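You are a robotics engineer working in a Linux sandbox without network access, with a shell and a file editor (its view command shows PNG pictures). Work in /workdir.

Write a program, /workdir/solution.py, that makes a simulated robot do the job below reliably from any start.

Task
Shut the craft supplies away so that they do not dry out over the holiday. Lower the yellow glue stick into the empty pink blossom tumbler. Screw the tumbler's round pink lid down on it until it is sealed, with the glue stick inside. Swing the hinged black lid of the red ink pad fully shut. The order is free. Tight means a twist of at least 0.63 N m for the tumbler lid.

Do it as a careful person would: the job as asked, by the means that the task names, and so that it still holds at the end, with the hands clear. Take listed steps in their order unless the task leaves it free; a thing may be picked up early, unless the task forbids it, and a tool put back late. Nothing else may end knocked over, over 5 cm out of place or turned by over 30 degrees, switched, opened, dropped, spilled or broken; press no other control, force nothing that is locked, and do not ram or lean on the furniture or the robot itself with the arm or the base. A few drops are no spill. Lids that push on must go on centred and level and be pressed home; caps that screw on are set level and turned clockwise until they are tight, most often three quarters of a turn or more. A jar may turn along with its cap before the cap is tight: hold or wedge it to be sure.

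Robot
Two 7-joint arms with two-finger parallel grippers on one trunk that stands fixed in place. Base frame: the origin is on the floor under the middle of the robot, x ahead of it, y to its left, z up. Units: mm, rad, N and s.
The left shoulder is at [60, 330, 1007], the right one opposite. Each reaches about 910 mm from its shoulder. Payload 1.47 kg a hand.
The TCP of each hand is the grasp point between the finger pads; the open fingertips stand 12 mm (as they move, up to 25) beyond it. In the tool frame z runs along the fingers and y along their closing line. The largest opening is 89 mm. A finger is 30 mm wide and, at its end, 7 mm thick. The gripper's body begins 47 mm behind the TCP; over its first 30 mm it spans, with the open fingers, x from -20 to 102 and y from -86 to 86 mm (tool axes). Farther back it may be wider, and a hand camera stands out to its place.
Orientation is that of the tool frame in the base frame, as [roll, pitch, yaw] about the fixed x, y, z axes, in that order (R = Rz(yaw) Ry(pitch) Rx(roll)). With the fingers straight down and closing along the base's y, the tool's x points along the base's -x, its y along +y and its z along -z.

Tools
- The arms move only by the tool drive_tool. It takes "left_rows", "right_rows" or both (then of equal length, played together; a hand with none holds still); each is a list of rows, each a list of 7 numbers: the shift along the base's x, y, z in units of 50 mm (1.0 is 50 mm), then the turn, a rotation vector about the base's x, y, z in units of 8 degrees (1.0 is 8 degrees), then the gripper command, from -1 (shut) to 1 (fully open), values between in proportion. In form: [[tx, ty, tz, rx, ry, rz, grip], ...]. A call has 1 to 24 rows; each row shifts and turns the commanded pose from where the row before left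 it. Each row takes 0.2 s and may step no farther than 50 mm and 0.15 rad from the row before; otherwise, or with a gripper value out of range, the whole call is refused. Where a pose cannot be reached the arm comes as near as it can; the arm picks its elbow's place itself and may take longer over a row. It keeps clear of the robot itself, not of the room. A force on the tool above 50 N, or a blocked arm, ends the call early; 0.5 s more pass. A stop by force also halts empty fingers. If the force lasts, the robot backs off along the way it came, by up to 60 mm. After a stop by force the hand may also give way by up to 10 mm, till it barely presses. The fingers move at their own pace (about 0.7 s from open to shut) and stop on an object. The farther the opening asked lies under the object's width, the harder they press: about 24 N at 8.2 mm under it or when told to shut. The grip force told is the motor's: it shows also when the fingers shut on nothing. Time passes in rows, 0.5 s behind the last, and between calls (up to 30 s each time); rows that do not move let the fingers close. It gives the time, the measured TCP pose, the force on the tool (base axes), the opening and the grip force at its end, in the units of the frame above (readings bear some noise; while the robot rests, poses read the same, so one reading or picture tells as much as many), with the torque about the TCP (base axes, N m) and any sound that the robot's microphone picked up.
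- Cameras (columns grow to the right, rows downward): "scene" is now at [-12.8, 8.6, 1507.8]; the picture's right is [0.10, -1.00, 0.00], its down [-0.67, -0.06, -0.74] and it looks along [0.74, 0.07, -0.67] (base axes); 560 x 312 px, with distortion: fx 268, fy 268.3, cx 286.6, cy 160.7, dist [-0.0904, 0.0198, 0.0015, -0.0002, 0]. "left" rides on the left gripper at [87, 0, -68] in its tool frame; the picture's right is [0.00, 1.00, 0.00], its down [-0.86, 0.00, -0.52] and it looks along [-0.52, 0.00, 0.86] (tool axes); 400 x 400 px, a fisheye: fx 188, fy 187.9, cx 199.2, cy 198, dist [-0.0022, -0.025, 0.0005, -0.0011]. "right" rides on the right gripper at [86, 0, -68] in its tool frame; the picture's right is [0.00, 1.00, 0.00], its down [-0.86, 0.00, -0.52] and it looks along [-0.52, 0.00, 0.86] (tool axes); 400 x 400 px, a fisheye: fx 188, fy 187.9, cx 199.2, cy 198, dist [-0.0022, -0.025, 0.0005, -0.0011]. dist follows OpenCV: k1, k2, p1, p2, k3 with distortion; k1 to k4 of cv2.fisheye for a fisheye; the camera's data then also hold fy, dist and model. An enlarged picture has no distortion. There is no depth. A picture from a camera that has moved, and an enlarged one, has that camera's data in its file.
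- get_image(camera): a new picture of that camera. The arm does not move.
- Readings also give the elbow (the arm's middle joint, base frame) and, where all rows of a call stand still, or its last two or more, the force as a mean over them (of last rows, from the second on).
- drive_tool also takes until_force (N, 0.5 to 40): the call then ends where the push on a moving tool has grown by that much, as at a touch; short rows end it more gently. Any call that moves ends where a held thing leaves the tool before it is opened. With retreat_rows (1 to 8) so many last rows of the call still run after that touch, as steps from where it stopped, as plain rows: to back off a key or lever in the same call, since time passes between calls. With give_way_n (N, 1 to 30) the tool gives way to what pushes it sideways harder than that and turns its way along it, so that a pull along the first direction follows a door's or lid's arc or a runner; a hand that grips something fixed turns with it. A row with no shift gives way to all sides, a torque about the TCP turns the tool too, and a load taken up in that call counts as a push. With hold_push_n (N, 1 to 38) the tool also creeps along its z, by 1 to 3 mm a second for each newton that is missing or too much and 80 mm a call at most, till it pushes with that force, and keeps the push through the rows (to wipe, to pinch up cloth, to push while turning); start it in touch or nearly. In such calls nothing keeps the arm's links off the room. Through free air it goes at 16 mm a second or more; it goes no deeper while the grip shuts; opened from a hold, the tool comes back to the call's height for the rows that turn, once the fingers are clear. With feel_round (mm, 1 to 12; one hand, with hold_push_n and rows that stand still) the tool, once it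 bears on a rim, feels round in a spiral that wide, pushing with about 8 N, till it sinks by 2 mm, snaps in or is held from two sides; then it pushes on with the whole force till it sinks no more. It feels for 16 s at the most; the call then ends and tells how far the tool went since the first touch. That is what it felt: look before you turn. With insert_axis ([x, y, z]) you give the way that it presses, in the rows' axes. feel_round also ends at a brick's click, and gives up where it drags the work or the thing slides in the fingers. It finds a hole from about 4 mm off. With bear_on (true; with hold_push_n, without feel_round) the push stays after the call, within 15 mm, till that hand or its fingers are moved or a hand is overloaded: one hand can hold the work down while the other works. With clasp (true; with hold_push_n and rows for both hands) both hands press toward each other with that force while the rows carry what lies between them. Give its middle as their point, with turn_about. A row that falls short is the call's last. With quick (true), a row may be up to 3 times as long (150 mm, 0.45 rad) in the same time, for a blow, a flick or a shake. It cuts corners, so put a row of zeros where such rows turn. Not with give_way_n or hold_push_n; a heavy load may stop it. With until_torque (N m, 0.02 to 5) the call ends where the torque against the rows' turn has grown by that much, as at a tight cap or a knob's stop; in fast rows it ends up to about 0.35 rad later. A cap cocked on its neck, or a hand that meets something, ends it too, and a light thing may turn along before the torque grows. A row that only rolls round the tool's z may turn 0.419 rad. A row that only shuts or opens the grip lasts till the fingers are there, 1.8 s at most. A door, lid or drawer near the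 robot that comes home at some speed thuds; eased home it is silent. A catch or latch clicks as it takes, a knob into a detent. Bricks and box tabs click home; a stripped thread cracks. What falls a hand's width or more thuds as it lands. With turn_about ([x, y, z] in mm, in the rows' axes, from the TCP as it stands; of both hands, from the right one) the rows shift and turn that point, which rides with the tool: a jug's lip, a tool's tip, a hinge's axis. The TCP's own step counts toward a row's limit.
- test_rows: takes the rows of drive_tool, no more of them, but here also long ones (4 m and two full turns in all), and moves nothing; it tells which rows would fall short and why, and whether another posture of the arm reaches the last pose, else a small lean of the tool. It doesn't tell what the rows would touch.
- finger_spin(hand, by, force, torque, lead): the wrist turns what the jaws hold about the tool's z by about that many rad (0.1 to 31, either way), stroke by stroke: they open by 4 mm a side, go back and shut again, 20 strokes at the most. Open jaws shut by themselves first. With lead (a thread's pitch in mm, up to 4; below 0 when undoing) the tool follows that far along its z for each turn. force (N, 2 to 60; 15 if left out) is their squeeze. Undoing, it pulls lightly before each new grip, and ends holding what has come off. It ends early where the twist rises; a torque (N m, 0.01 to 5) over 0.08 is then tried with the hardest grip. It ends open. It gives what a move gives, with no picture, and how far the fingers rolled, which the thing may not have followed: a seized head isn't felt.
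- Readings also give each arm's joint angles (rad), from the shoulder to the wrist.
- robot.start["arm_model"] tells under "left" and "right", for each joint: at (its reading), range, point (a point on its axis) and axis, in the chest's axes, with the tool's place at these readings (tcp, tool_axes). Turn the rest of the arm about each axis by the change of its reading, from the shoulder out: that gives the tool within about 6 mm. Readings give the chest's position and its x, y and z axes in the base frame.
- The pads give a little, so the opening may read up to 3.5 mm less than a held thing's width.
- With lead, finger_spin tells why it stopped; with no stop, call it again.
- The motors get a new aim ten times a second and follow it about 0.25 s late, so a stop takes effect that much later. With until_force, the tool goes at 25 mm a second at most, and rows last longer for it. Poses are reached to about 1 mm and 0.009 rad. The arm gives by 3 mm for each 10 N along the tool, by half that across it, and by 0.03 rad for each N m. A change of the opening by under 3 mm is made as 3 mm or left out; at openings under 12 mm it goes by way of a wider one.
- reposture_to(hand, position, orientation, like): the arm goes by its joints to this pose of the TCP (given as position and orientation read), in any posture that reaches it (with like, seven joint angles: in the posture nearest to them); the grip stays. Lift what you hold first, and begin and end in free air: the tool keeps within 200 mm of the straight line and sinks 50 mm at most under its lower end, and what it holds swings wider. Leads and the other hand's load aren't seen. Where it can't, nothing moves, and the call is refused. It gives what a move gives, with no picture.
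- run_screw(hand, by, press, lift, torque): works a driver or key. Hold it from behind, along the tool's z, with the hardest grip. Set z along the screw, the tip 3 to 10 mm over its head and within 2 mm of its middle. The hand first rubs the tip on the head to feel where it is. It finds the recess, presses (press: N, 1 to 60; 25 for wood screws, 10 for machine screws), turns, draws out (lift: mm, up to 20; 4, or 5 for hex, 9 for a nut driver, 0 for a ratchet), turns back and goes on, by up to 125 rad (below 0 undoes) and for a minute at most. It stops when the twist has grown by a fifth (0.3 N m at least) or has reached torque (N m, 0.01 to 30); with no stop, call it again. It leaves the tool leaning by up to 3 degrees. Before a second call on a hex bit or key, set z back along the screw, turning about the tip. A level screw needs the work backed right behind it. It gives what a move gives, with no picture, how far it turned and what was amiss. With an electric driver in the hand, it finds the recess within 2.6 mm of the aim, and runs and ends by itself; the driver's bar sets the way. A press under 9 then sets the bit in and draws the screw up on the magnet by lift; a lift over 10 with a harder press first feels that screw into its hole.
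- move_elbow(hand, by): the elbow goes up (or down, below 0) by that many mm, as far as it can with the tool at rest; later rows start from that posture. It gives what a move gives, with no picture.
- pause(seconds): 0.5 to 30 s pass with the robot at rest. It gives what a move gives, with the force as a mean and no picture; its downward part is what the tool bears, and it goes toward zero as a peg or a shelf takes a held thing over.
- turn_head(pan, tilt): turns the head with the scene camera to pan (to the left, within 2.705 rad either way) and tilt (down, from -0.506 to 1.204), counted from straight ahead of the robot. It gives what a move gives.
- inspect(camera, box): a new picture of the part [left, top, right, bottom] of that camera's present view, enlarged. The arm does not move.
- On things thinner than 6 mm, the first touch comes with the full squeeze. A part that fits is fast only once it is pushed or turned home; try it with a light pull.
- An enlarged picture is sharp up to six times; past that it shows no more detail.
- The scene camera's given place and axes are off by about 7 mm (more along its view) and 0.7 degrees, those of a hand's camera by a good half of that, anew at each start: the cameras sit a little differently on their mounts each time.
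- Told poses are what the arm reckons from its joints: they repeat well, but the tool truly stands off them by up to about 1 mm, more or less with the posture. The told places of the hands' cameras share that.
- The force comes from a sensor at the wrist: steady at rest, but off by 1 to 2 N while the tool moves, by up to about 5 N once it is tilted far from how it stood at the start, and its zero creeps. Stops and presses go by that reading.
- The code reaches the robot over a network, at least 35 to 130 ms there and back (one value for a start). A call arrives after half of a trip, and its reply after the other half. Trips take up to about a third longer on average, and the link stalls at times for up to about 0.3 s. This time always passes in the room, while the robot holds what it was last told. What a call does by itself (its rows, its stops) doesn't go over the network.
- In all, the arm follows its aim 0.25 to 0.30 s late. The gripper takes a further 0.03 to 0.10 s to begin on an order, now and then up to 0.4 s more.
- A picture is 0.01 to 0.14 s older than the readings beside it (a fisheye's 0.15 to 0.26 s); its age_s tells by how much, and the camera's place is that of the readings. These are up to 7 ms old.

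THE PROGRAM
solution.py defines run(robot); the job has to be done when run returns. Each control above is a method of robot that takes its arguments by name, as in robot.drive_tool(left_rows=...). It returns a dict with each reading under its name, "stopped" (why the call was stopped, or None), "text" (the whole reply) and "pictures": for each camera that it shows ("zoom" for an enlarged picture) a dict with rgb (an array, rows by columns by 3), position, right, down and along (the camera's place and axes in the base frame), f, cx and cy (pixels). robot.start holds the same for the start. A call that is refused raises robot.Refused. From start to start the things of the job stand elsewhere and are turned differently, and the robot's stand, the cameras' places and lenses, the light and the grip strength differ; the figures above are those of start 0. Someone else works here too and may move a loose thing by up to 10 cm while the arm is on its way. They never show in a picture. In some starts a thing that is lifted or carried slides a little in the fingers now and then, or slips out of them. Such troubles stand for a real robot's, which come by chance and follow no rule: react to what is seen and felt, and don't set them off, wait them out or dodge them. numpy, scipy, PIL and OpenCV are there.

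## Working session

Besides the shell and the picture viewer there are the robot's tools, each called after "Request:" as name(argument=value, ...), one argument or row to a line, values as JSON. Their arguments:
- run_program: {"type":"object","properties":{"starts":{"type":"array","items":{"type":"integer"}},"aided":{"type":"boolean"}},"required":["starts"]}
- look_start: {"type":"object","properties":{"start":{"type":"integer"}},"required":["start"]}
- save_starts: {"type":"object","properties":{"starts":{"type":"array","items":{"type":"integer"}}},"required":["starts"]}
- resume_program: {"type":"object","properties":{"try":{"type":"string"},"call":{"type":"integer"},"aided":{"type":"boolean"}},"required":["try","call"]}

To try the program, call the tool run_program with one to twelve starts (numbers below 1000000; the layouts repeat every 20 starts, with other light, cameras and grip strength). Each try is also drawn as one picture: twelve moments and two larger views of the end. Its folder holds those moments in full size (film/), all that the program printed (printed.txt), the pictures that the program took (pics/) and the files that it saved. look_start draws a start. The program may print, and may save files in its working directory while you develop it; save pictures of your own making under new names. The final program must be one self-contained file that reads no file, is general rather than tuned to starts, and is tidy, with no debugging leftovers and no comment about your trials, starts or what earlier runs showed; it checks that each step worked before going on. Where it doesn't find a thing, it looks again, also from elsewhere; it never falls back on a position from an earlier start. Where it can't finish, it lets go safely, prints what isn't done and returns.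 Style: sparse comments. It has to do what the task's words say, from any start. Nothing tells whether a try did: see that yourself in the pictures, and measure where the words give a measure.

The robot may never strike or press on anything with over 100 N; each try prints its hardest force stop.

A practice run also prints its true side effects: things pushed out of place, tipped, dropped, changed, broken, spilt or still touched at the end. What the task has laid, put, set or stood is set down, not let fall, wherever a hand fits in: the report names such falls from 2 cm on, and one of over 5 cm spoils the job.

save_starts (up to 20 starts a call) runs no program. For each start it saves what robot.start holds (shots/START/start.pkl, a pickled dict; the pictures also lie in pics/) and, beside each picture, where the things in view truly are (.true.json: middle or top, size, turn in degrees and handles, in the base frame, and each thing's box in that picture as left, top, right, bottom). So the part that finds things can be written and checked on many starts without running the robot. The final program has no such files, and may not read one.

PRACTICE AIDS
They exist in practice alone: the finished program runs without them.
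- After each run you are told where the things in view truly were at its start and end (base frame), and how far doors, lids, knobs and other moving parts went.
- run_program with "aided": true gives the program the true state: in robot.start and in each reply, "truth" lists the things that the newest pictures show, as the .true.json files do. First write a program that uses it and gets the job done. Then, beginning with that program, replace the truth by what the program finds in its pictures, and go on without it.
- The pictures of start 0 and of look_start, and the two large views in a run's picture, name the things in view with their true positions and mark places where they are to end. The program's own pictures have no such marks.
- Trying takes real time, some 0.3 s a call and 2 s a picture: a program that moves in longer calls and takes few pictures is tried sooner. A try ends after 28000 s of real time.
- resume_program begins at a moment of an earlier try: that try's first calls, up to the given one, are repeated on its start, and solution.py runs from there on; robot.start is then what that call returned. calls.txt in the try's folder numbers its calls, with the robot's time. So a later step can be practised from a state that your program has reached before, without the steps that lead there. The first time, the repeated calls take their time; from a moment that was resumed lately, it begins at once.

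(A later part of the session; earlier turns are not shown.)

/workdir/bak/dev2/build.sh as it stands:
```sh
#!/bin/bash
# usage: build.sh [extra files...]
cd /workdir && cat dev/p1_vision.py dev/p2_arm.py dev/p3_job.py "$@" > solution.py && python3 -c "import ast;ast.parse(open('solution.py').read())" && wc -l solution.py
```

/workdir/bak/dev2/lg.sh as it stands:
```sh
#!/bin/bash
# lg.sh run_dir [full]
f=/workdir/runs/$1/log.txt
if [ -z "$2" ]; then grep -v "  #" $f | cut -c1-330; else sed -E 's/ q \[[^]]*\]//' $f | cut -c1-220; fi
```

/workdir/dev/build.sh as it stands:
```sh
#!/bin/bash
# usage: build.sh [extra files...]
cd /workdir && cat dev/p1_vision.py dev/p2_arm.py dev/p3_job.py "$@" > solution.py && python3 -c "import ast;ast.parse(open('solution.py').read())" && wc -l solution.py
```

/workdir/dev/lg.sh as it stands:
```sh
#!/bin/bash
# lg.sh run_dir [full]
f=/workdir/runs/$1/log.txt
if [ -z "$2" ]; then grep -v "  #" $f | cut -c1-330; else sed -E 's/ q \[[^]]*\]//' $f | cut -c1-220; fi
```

View /workdir/runs/046_start2294/film.png

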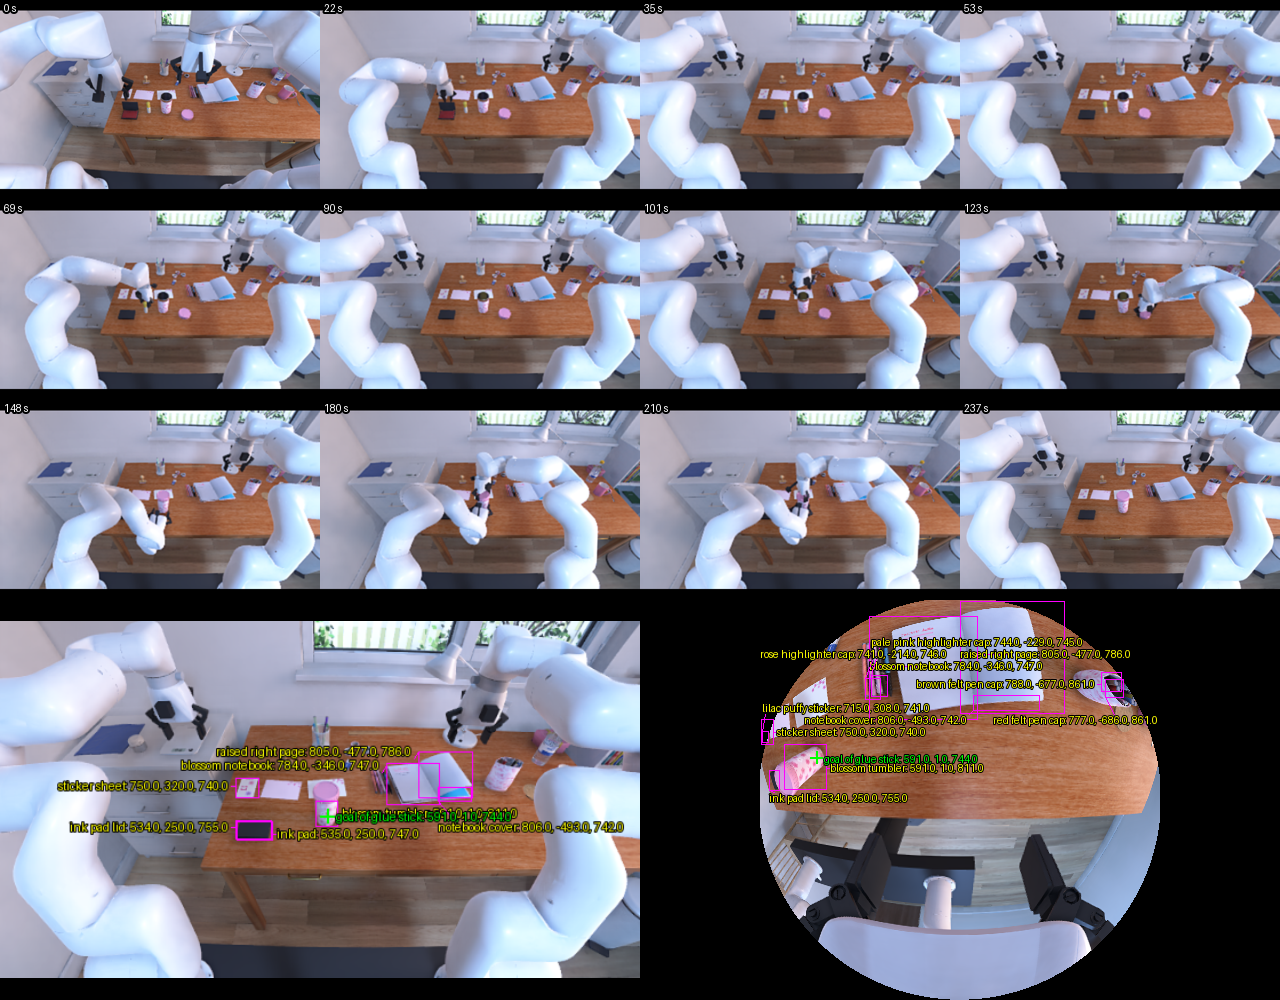

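View /workdir/runs/046_start2315/film.png

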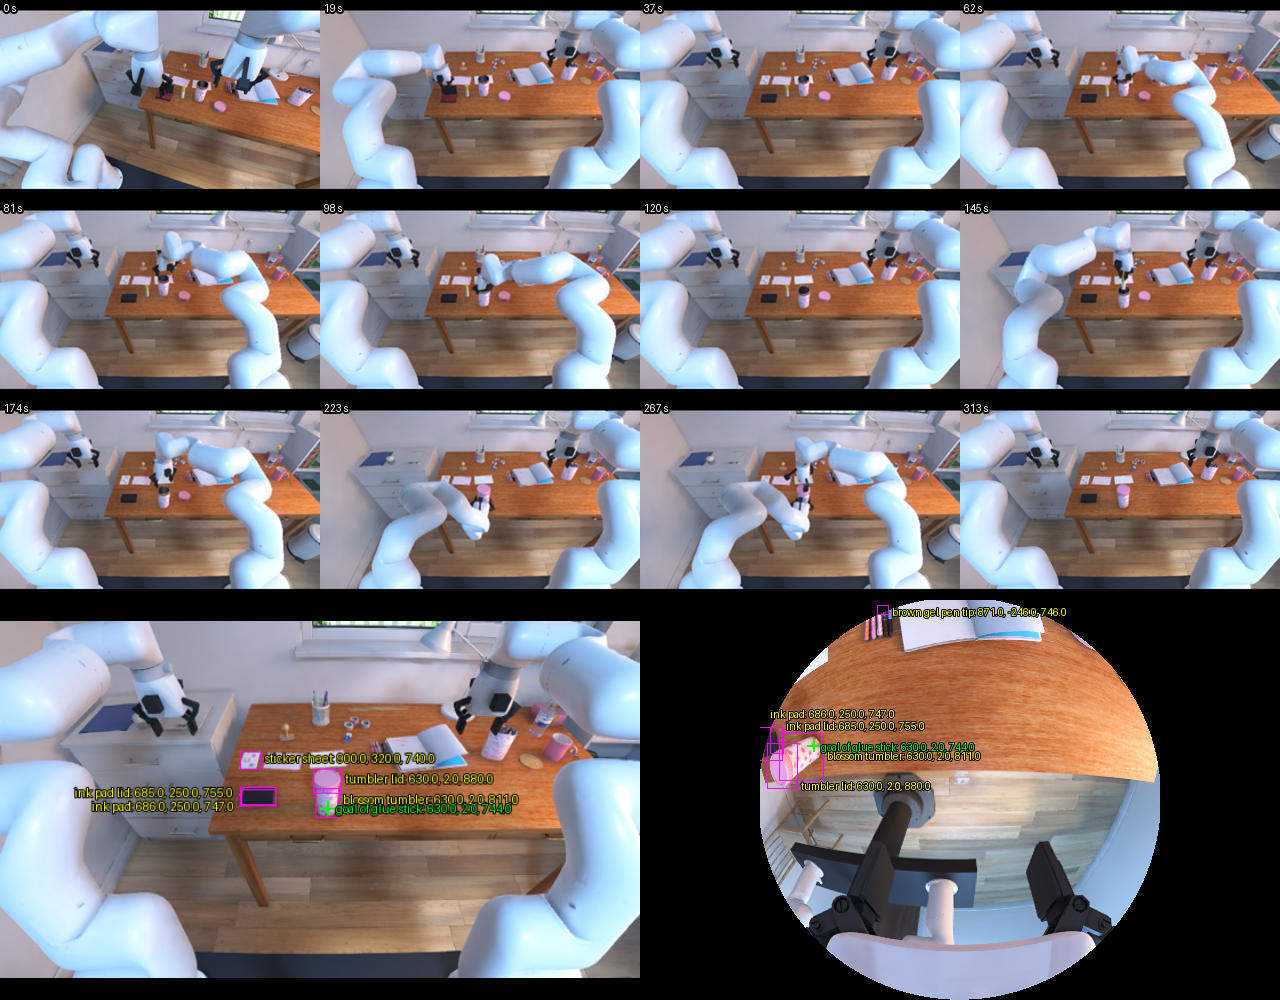

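```bash
cd /workdir && ls runs/046_start2315 runs/046_start2315/pics | head -60; sed -n 1,75p runs/046_start2315/calls.txt | tr '\n' ';'
```

```text
runs/046_start2315:
calls.txt
film
film.png
pics
printed.txt
solution.py

runs/046_start2315/pics:
000_left.json
000_left.png
000_right.json
000_right.png
000_scene.json
000_scene.png
005_zoom.json
005_zoom.png
007_left.json
007_left.png
010_left.json
010_left.png
013_left.json
013_left.png
021_left.json
021_left.png
026_zoom.json
026_zoom.png
030_right.json
030_right.png
035_zoom.json
035_zoom.png
037_zoom.json
037_zoom.png
039_zoom.json
039_zoom.png
040_zoom.json
040_zoom.png
043_zoom.json
043_zoom.png
062_zoom.json
062_zoom.png
065_right.json
065_right.png
067_zoom.json
067_zoom.png
085_zoom.json
085_zoom.png
089_right.json
089_right.png
091_zoom.json
091_zoom.png
097_left.json
097_left.png
100_zoom.json
100_zoom.png
109_left.json
109_left.png
123_right.json
123_right.png
126_zoom.json
1 3.5 s reposture_to;2 6.9 s reposture_to;3 8.3 s turn_head;4 8.4 s inspect;5 11.9 s drive_tool;6 12.1 s get_image;7 16.5 s drive_tool;8 16.7 s get_image;9 18.6 s drive_tool;10 18.7 s get_image;11 20.8 s drive_tool;12 25.1 s drive_tool;13 27.6 s drive_tool;14 31.5 s drive_tool;15 33.1 s drive_tool;16 33.2 s get_image;17 35.0 s drive_tool;18 36.7 s drive_tool;19 37.9 s turn_head;20 38.0 s inspect;21 41.9 s drive_tool;22 42.8 s drive_tool;23 42.9 s get_image;24 45.5 s drive_tool;25 46.6 s drive_tool;26 48.3 s drive_tool;27 48.5 s inspect;28 51.0 s drive_tool;29 51.2 s inspect;30 52.9 s drive_tool;31 53.1 s inspect;32 53.3 s inspect;33 54.8 s drive_tool;34 55.0 s inspect;35 56.1 s drive_tool;36 57.2 s drive_tool;37 58.4 s drive_tool;38 62.5 s drive_tool;39 64.2 s drive_tool;40 65.3 s drive_tool;41 66.2 s drive_tool;42 67.4 s drive_tool;43 68.5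 s drive_tool;44 69.4 s drive_tool;45 71.0 s drive_tool;46 72.1 s drive_tool;47 73.6 s drive_tool;48 76.1 s drive_tool;49 77.3 s turn_head;50 77.4 s inspect;51 81.5 s drive_tool;52 81.6 s get_image;53 84.2 s drive_tool;54 84.3 s inspect;55 85.5 s drive_tool;56 86.6 s drive_tool;57 87.7 s drive_tool;58 91.8 s drive_tool;59 93.5 s drive_tool;60 94.8 s drive_tool;61 95.9 s drive_tool;62 98.0 s drive_tool;63 101.0 s drive_tool;64 102.1 s drive_tool;65 103.8 s drive_tool;66 106.3 s drive_tool;67 107.5 s turn_head;68 107.6 s inspect;69 111.5 s drive_tool;70 112.5 s drive_tool;71 112.6 s get_image;72 114.7 s drive_tool;73 114.9 s inspect;74 116.7 s drive_tool;75 120.1 s drive_tool;
```

```bash
cd /workdir && cat dev/mont.py; for s in 2231 2404; do echo $s; ls runs/046_start$s/pics/*.png | xargs -n1 basename | tr '\n' ' '; echo; done
```

```text
import sys
from PIL import Image, ImageDraw
out=sys.argv[1]; cols=int(sys.argv[2]); sc=float(sys.argv[3]); fs=sys.argv[4:]
ims=[Image.open(f).convert('RGB') for f in fs]
ims=[i.resize((int(i.width*sc),int(i.height*sc)),Image.BICUBIC) for i in ims]
w=max(i.width for i in ims); h=max(i.height for i in ims)
M=Image.new('RGB',(w*cols,h*((len(ims)+cols-1)//cols)))
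for k,i in enumerate(ims):
    ImageDraw.Draw(i).text((2,2),fs[k].replace('runs/','').replace('pics/','')[-34:],fill=(255,255,0))
    M.paste(i,((k%cols)*w,(k//cols)*h))
M.save(out)
2231
000_left.png 000_right.png 000_scene.png 005_zoom.png 007_left.png 010_left.png 018_left.png 023_zoom.png 025_right.png 029_zoom.png 031_zoom.png 034_zoom.png 035_zoom.png 052_zoom.png 055_right.png 057_zoom.png 063_left.png 067_zoom.png 069_right.png 072_zoom.png 078_left.png 082_zoom.png 090_left.png 106_right.png 109_zoom.png 112_right.png 114_zoom.png 117_right.png 120_zoom.png 144_right.png 147_zoom.png 187_zoom.png 
2404
000_left.png 000_right.png 000_scene.png 005_zoom.png 009_left.png 012_left.png 020_left.png 025_zoom.png 027_right.png 032_zoom.png 036_zoom.png 038_zoom.png 044_zoom.png 048_right.png 051_zoom.png 055_zoom.png 057_zoom.png 058_zoom.png 061_right.png 063_zoom.png 071_right.png 082_right.png 086_zoom.png 088_right.png 092_zoom.png 095_right.png 098_zoom.png 122_right.png 124_zoom.png 168_zoom.png 
```

```bash
cd /workdir && dev/build.sh dev/trace.py
```

```text
1130 solution.py
```

Request:
run_program(
  starts=[2315,2231],
  aided=true,
)

```text
start 2315: the program ran to its end; ended at 282 s after 145 calls; force stops 0; side effects: none; picture: runs/047_start2315/film.png
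truly, at the start (base frame, mm): glue stick middle [720.0, 120.0, 788.0], turned -90.0 degrees; tumbler top [740.0, 0.0, 744.0], turned -90.0 degrees; blossom tumbler middle [740.0, 0.0, 811.0], turned -90.0 degrees; ink pad lid middle [734.0, 250.0, 784.0], turned to 100.6 degrees (shut 0.0, open 180.0)
truly, at the end (base frame, mm): glue stick middle [630.0, 2.0, 792.0], turned -108.0 degrees; tumbler top [631.0, 1.0, 744.0], turned -89.0 degrees; blossom tumbler middle [631.0, 1.0, 811.0], turned -89.0 degrees; ink pad lid middle [685.0, 250.0, 755.0], turned to -0.0 degrees (shut 0.0, open 180.0); ink pad middle [686.0, 250.0, 747.0], turned -90.0 degrees; lilac puffy sticker middle [865.0, 308.0, 741.0], turned -90.0 degrees; rose puffy sticker middle [895.0, 332.0, 741.0], turned -90.0 degrees; tumbler lid middle [631.0, 1.0, 880.0], turned -73.0 degrees; brown gel pen tip middle [871.0, -246.0, 746.0], slid to -0.0 (shut 0.0, open 4.0); sticker sheet middle [900.0, 320.0, 740.0], turned -90.0 degrees
truly, parts that move: ink pad lid turns from 0 (shut) to 180 (open) degrees: 100.6 at the start, -0 to 100.6 on the way, -0 at the end; left desk drawer slides from 0 (shut) to 330 (open) mm: 0 at the start, 0 to 0 on the way, 0 at the end; brown gel pen tip slides from 0 (shut) to 4 (open) mm: -0 at the start, -0 to -0 on the way, -0 at the end; brown gel pen clip turns from 0 (shut) to 12 (open) degrees: -0 at the start, -0 to -0 on the way, -0 at the end
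The lid took 339 degrees and 0.87 N m.
All done.

start 2231: the program ran to its end; ended at 281 s after 159 calls; force stops 0; side effects: none; picture: runs/047_start2231/film.png
truly, at the start (base frame, mm): glue stick middle [770.0, 70.0, 788.0], turned -90.0 degrees; tumbler top [790.0, -50.0, 744.0], turned -90.0 degrees; blossom tumbler middle [790.0, -50.0, 811.0], turned -90.0 degrees; ink pad lid middle [784.0, 200.0, 784.0], turned to 100.6 degrees (shut 0.0, open 180.0)
truly, at the end (base frame, mm): glue stick middle [668.0, -80.0, 792.0], turned -160.0 degrees; tumbler top [675.0, -88.0, 744.0], turned -92.0 degrees; blossom tumbler middle [675.0, -88.0, 811.0], turned -92.0 degrees; ink pad lid middle [735.0, 200.0, 755.0], turned to -0.0 degrees (shut 0.0, open 180.0); tumbler lid middle [675.0, -88.0, 880.0], turned -79.0 degrees; ink pad middle [736.0, 200.0, 747.0], turned -90.0 degrees
truly, parts that move: ink pad lid turns from 0 (shut) to 180 (open) degrees: 100.6 at the start, -0 to 100.6 on the way, -0 at the end; left desk drawer slides from 0 (shut) to 330 (open) mm: 0 at the start, 0 to 0 on the way, 0 at the end; brown gel pen tip slides from 0 (shut) to 4 (open) mm: -0 at the start, -0 to -0 on the way, -0 at the end; brown gel pen clip turns from 0 (shut) to 12 (open) degrees: -0 at the start, -0 to -0 on the way, -0 at the end
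stow_stick: the stick is not where it was seen
The lid took 339 degrees and 0.86 N m.
All done.
```

```bash
cd /workdir && cp bak/final2.py solution.py && md5sum solution.py && dev/lg.sh 047_start2315 full | sed -n 38,62p; echo; dev/lg.sh 047_start2231 | sed -n 14,32p | cut -c1-260
```

```text
ae3f6837f65f99b5edf5e6c38f269cf2  solution.py
  62.2   #37 r driv 1  [740.3, 0.8, 864.7] [-3.14, -0.3, 0.46] F [-0.4, 0.2, -0.3] Tz -0.03 w 77.3 27.8 
  63.3   #38 r driv 2  [740.5, 0.6, 883.1] [3.14, -0.3, 0.46] F [-0.4, 0.2, -1.9] Tz -0.03 w 77.3 27.8 
  64.2   #39 r driv 1  [739.1, 0.5, 880.8] [-3.14, -0.31, 0.44] F [-0.5, 0.4, -2.1] Tz -0.03 w 77.3 27.9 
  65.3   #40 r driv 2  [739.1, 0.6, 880.4] [-3.14, -0.31, 0.44] F [-0.5, 0.5, -2.2] Tz -0.04 w 77.3 27.1 
  67.6   #41 r driv 7  [629.3, 0.5, 880.4] [-3.14, -0.3, 0.45] F [-0.2, 0.6, -2.2] Tz -0.04 w 77.3 27.6 
  68.5   #42 r driv 1  [630.7, -0.2, 881.5] [3.14, -0.3, 0.46] F [-0.3, 0.4, -2.3] Tz -0.03 w 77.3 27.4 
  71.5   #43 r driv 14 {'until_force': 3.0} [630.3, 0.1, 864.8] [3.14, -0.3, 0.46] F [-0.5, 0.0, -2.0] Tz -0.02 w 77.3 27.9 stopped in row 11 
  72.6   #44 r driv 1  [630.2, 0.1, 864.9] [3.14, -0.3, 0.46] F [-0.4, 0.3, -0.3] Tz -0.03 w 88.4 0.0 
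  72.6 place right [630.    0.  863.2]
  74.3   #45 r driv 4  [612.0, -8.4, 949.4] [3.14, -0.3, 0.46] F [-0.4, 0.0, -0.5] Tz -0.02 w 88.4 0.0 
  77.8   #46 r driv 9  [621.6, -399.0, 1080.4] [3.14, 0.0, 0.0] F [-0.1, 0.4, -0.5] Tz -0.01 w 88.4 0.0 
  78.9 survey tumbler [624.   0.] s=0.89 err=[-6.  1.] | stick [720. 124.] s=0.84 err=[0. 4.] | lid [ 696. -148.] s=0.87 err=[-4.  2.] | shut pad [680. 252.] s=0.98 yaw=0 err=[-6.  2.] skew [0. 0.] padlid -0.0 truelid [[
  83.6   #49 r driv 12  [624.9, -0.6, 951.0] [3.14, 0.0, 0.53] F [-0.2, 0.3, -0.4] Tz 0.0 w 88.4 0.1 
  84.5   #50 r driv 1  [623.7, -0.5, 949.6] [3.14, 0.0, 0.53] F [-0.3, 0.5, -0.2] Tz 0.0 w 88.4 0.0 
  84.5    fit mouth score 1.00 agree 0.86 [630.4  -0.9]
  84.5 look right high tumbler [630.4  -0.9] s=0.89 err=[0.4 0.1]
  86.7   #52 r driv 4 {'until_force': 10.0} [630.5, -1.4, 938.5] [3.14, 0.0, 0.52] F [0.0, 0.7, 0.0] Tz 0.0 w 88.4 0.1 
  86.7    fit mouth score 1.00 agree 0.87 [630.2  -0.6]
  86.7 look right close tumbler [630.2  -0.6] s=0.89 err=[0.2 0.4]
  86.7 grasp tumbler right [630.2  -0.6 874. ] yaw 0.52 lean 0.00 open 89
  88.7   #54 r driv 5  [629.9, -0.9, 950.7] [3.14, 0.0, 0.52] F [-0.2, 0.2, 0.2] Tz 0.0 w 88.4 0.0 
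  91.3   #55 r driv 9  [620.1, -401.0, 1079.4] [-3.14, 0.0, 0.0] F [-0.4, -0.1, -0.2] Tz -0.01 w 88.4 0.1 
  95.4   #56 l driv 10  [709.6, 128.9, 950.3] [-3.14, -0.15, -0.3] F [0.0, -0.2, -0.2] Tz 0.0 w 55.9 0.0 
  96.5   #57 l driv 1  [708.4, 127.2, 949.2] [3.14, -0.14, -0.3] F [0.1, 0.0, -0.2] Tz 0.0 w 55.9 0.0 
  96.5 look left high stick [714. 120.] s=0.64 err=[-6.  0.]

  68.5 survey tumbler [684. -96.] s=0.92 err=[ 9. -7.] | stick [796.  68.] s=0.79 err=[26. -2.] | lid [ 764. -208.] s=0.76 err=[14. -8.] | shut pad [754. 200.] s=0.97 yaw=0 err=[18.  0.] skew [0. 0.] padlid -0.0 truelid [[750.0, -200.0, 751.0], 0] truestick [[
  72.7    fit mouth score 1.00 agree 0.94 [676.1 -89.5]
  72.7 look right high tumbler [676.1 -89.5] s=0.92 err=[ 1.1 -0.5]
  75.5    fit mouth score 1.00 agree 0.90 [675.6 -90. ]
  75.5 look right close tumbler [675.6 -90. ] s=0.92 err=[ 0.6 -1. ]
  75.5 grasp tumbler right [675.6 -90.  874. ] yaw 0.37 lean 0.00 open 89
  83.3 look left high stick [770.  68.] s=0.86 err=[ 0. -2.]
  83.3 PRINT stow_stick: the stick is not where it was seen
  86.8 survey tumbler [656. -96.] s=0.93 err=[-19.  -7.] | stick [768.  68.] s=0.80 err=[-2. -2.] | lid [ 736. -208.] s=0.76 err=[-14.  -8.] | shut pad [728. 200.] s=0.97 yaw=0 err=[-8.  0.] skew [-26.   0.] padlid -0.0 truelid [[750.0, -200.0, 751.0], 0] true
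  90.0    fit mouth score 1.00 agree 0.97 [674.9 -87.8]
  90.0 look right high tumbler [674.9 -87.8] s=0.93 err=[-0.1  1.2]
  93.3    fit mouth score 1.00 agree 0.87 [674.5 -87.4]
  93.3 look right close tumbler [674.5 -87.4] s=0.93 err=[-0.5  1.6]
  93.3 grasp tumbler right [674.5 -87.4 874. ] yaw 0.38 lean 0.00 open 89
 101.1 look left high stick [772.  68.] s=0.93 err=[ 2. -2.]
 108.7 look left close stick [772.  68.] s=0.95 err=[ 2. -2.]
 108.7 grasp stick left [766.   66.5 837.4] yaw 0.25 lean 0.50 open 56
 142.8 survey tumbler [656. -96.] s=0.94 err=[-18.  -8.] | None | lid [ 736. -208.] s=0.75 err=[-14.  -8.] | shut pad [728. 200.] s=0.97 yaw=0 err=[-8.  0.] skew [-26.   0.] padlid -0.0 truelid [[750.0, -200.0, 751.0], 0] truestick [[667.0, -82.0, 792.0], 0]
 148.0    fit mouth score 1.00 agree 0.89 [674.5 -88.1]
```

```bash
cd /workdir && python3 dev/mont.py pics/m46.png 4 0.5 runs/046_start2231/pics/{052_zoom,063_left,067_zoom,078_left}.png runs/046_start2404/pics/{027_right,032_zoom,038_zoom,044_zoom}.png runs/046_start2315/pics/{026_zoom,043_zoom,062_zoom,067_zoom}.png
```

```text
(no output)
```

View /workdir/pics/m46.png

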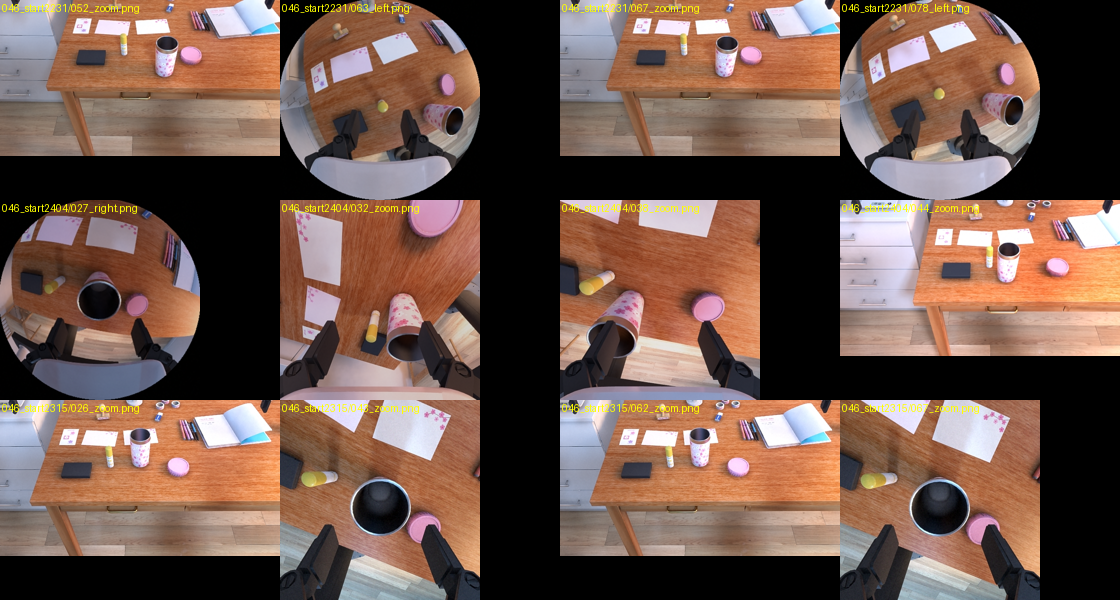

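```bash
cd /workdir && dev/lg.sh 047_start2315 full | sed -n 30,40p; for f in runs/0{39,40,41,43,47}*/log.txt; do python3 - "$f" <<'EOF'
import sys,re
L=[l for l in open(sys.argv[1])]
for i,l in enumerate(L):
    if re.search(r' w 7[5-9]\.\d 2\d',l) and 'driv 1 ' in l and not re.search(r' w 7[5-9]\.\d 2\d',L[i-1]):
        F=lambda s: float(re.search(r'F \[([^\]]*)\]',s).group(1).split(',')[2])
        pre=[x for x in L[i-4:i] if ' F [' in x]; post=[x for x in L[i+1:i+5] if ' F [' in x]
        print(sys.argv[1][5:-8], 'pre',[F(x) for x in pre],'post',[F(x) for x in post])
EOF
done
```

```text
  52.5   #31 r driv 4 {'until_force': 10.0} [722.3, -7.4, 925.6] [3.14, -0.29, 0.46] F [-0.4, 0.2, -0.2] Tz -0.02 w 88.8 0.1 
  52.5    fit mouth score 1.00 agree 0.91 [739.9   0.3]
  52.5 look right close tumbler [739.9   0.3] s=0.92 err=[-0.1  0.3]
  52.5 grasp tumbler right [739.9   0.3 863.2] yaw 0.45 lean 0.30 open 89
  54.0   #33 r driv 2  [722.4, -7.5, 925.6] [3.14, -0.29, 0.46] F [-0.3, 0.2, -0.1] Tz -0.01 w 88.8 0.2 
  55.1   #34 r driv 2  [727.7, -4.9, 906.3] [3.14, -0.29, 0.46] F [-0.4, 0.1, -0.5] Tz -0.01 w 88.8 0.1 
  56.2   #35 r driv 2  [727.6, -5.0, 906.9] [3.14, -0.29, 0.46] F [-0.4, 0.2, -0.4] Tz -0.01 w 88.8 0.2 
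  60.5   #36 r driv 15 {'until_force': 5.0} [740.3, 1.3, 864.7] [3.14, -0.3, 0.46] F [-0.7, 0.6, -0.3] Tz -0.05 w 88.8 0.0 
  62.2   #37 r driv 1  [740.3, 0.8, 864.7] [-3.14, -0.3, 0.46] F [-0.4, 0.2, -0.3] Tz -0.03 w 77.3 27.8 
  63.3   #38 r driv 2  [740.5, 0.6, 883.1] [3.14, -0.3, 0.46] F [-0.4, 0.2, -1.9] Tz -0.03 w 77.3 27.8 
  64.2   #39 r driv 1  [739.1, 0.5, 880.8] [-3.14, -0.31, 0.44] F [-0.5, 0.4, -2.1] Tz -0.03 w 77.3 27.9 
039_start1 pre [0.1, 0.0, 0.1, 0.1] post [-1.4, -1.9, -1.9, -2.0]
039_start8 pre [0.1, 0.0, -0.1, -0.1] post [-1.9, -2.1, -2.3, -2.0]
040_start300 pre [0.2, 0.1, 0.0, 0.2] post [-1.4, -1.8, -1.9, -1.4]
040_start302 pre [-0.3, -0.1, -0.1, -0.5] post [-2.5, -2.2, -2.2, -1.9]
040_start304 pre [-0.1, 0.0, 0.1, 0.1] post [-1.9, -1.9, -2.0, -1.9]
040_start306 pre [0.0, -0.2, -0.2, 0.1] post [-1.9, -1.9, -1.8, -2.2]
040_start311 pre [0.3, 0.2, 0.2, 0.2] post [-1.5, -1.7, -1.8, -1.9]
040_start313 pre [-0.3, -0.1, -0.3, 0.0] post [-1.8, -2.0, -2.0, -2.1]
040_start317 pre [0.2, 0.0, 0.1, 0.5] post [-1.2, -1.5, -1.6, -1.6]
041_start1011 pre [-0.6, -0.1, -0.1, -0.2] post [-1.8, -2.2, -2.2, -2.1]
041_start1035 pre [-0.3, -0.5, -0.5, 0.1] post [-1.9, -2.0, -2.1, -2.4]
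041_start1057 pre [0.3, 0.1, 0.3, 0.2] post [-1.3, -1.8, -1.7, -2.0]
041_start1057 pre [0.3, 0.3, 0.0, 0.2] post [-2.1, -2.0, -2.2, -1.7]
041_start1110 pre [0.0, 0.2, -0.2, 0.1] post [-1.7, -1.8, -1.8, -2.4]
041_start1121 pre [0.3, 0.2, 0.2, 0.4] post [-1.5, -1.6, -1.8, -1.9]
041_start311 pre [0.2, 0.0, 0.2, 0.1] post [-1.9, -1.9, -1.9, -1.2]
043_start2084 pre [0.3, 0.3, 0.4, 0.4] post [-1.2, -1.5, -1.8, -1.3]
043_start2168 pre [0.7, 0.3, 0.4, 0.8] post [-1.2, -1.5, -1.5, -1.3]
047_start2231 pre [0.0, 0.1, 0.0, 0.1] post [-0.9, -1.7, -2.0, -1.3]
047_start2315 pre [-0.1, -0.5, -0.4, -0.3] post [-1.9, -2.1, -2.2, -2.2]
```

```bash
cd /workdir && cat > dev/m7.py <<'EOF'

def MAIN(robot):
    s = robot.start
    print('at the call', s['right_position'], s['right_force'], s['right_width'], s['right_grip_force'])
    for _ in range(2):
        r = robot.pause(seconds=1.0); print('pause', r['right_position'], r['right_force'], r['right_width'])
    r = robot.get_image(camera='right')
    print([(t['name'], t.get('centre'), t.get('tilt')) for t in r['truth'] if t['name'] == 'blossom tumbler'])
EOF
dev/build.sh dev/trace.py dev/m7.py
```

```text
1138 solution.py
```

Request:
resume_program(
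  try="046_start2315",
  call=42,
  aided=true,
)

```text
start 2315: the program ran to its end; ended at 71 s after 3 calls; force stops 0; side effects: tumbler is still touched; picture: runs/048_start2315/film.png
truly, at the start (base frame, mm): glue stick middle [720.0, 120.0, 788.0], turned -90.0 degrees; tumbler top [740.0, 0.0, 744.0], turned -90.0 degrees; blossom tumbler middle [740.0, 0.0, 811.0], turned -90.0 degrees; ink pad lid middle [734.0, 250.0, 784.0], turned to 100.6 degrees (shut 0.0, open 180.0)
truly, at the end (base frame, mm): glue stick middle [720.0, 120.0, 788.0], turned -90.0 degrees; tumbler top [743.0, 2.0, 744.0], turned -87.0 degrees; blossom tumbler middle [743.0, 2.0, 811.0], turned -87.0 degrees; ink pad lid middle [685.0, 250.0, 755.0], turned to -0.0 degrees (shut 0.0, open 180.0); tumbler lid middle [700.0, -150.0, 751.0], turned -90.0 degrees; white postcard middle [900.0, 0.0, 740.0], turned -84.0 degrees; left desk drawer middle [749.0, 71.0, 653.0], slid to 0.0 (shut 0.0, open 330.0); pink postcard middle [890.0, 180.0, 740.0], turned -95.0 degrees; coral felt pen cap middle [895.0, -195.0, 746.0], turned -87.0 degrees; ink pad middle [686.0, 250.0, 747.0], turned -90.0 degrees; rose highlighter cap middle [891.0, -214.0, 746.0], turned -83.0 degrees; pale pink highlighter cap middle [894.0, -229.0, 745.0], turned -82.0 degrees; brown gel pen tip middle [871.0, -246.0, 746.0], slid to -0.0 (shut 0.0, open 4.0); coral felt pen middle [951.0, -192.0, 745.0], turned -87.0 degrees; rose highlighter middle [947.0, -207.0, 745.0], turned -83.0 degrees; brown gel pen middle [930.0, -237.0, 745.0], turned -81.0 degrees
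truly, parts that move: ink pad lid turns from 0 (shut) to 180 (open) degrees: 100.6 at the start, -0 to 100.6 on the way, -0 at the end; left desk drawer slides from 0 (shut) to 330 (open) mm: 0 at the start, 0 to 0 on the way, 0 at the end; brown gel pen tip slides from 0 (shut) to 4 (open) mm: -0 at the start, -0 to -0 on the way, -0 at the end
at the call [740.2, 0.7, 882.9] [-0.5, 1.4, 2.2] 77.7 27.6
pause [740.2, 0.7, 882.9] [-0.4, 1.3, 2.3] 77.7
pause [740.2, 0.7, 882.9] [-0.4, 1.4, 2.2] 77.7
[('blossom tumbler', [743.0, 2.0, 811.0], 0)]
```

```bash
cd /workdir && cp bak/final2.py solution.py && md5sum solution.py
```

```text
ae3f6837f65f99b5edf5e6c38f269cf2  solution.py
```

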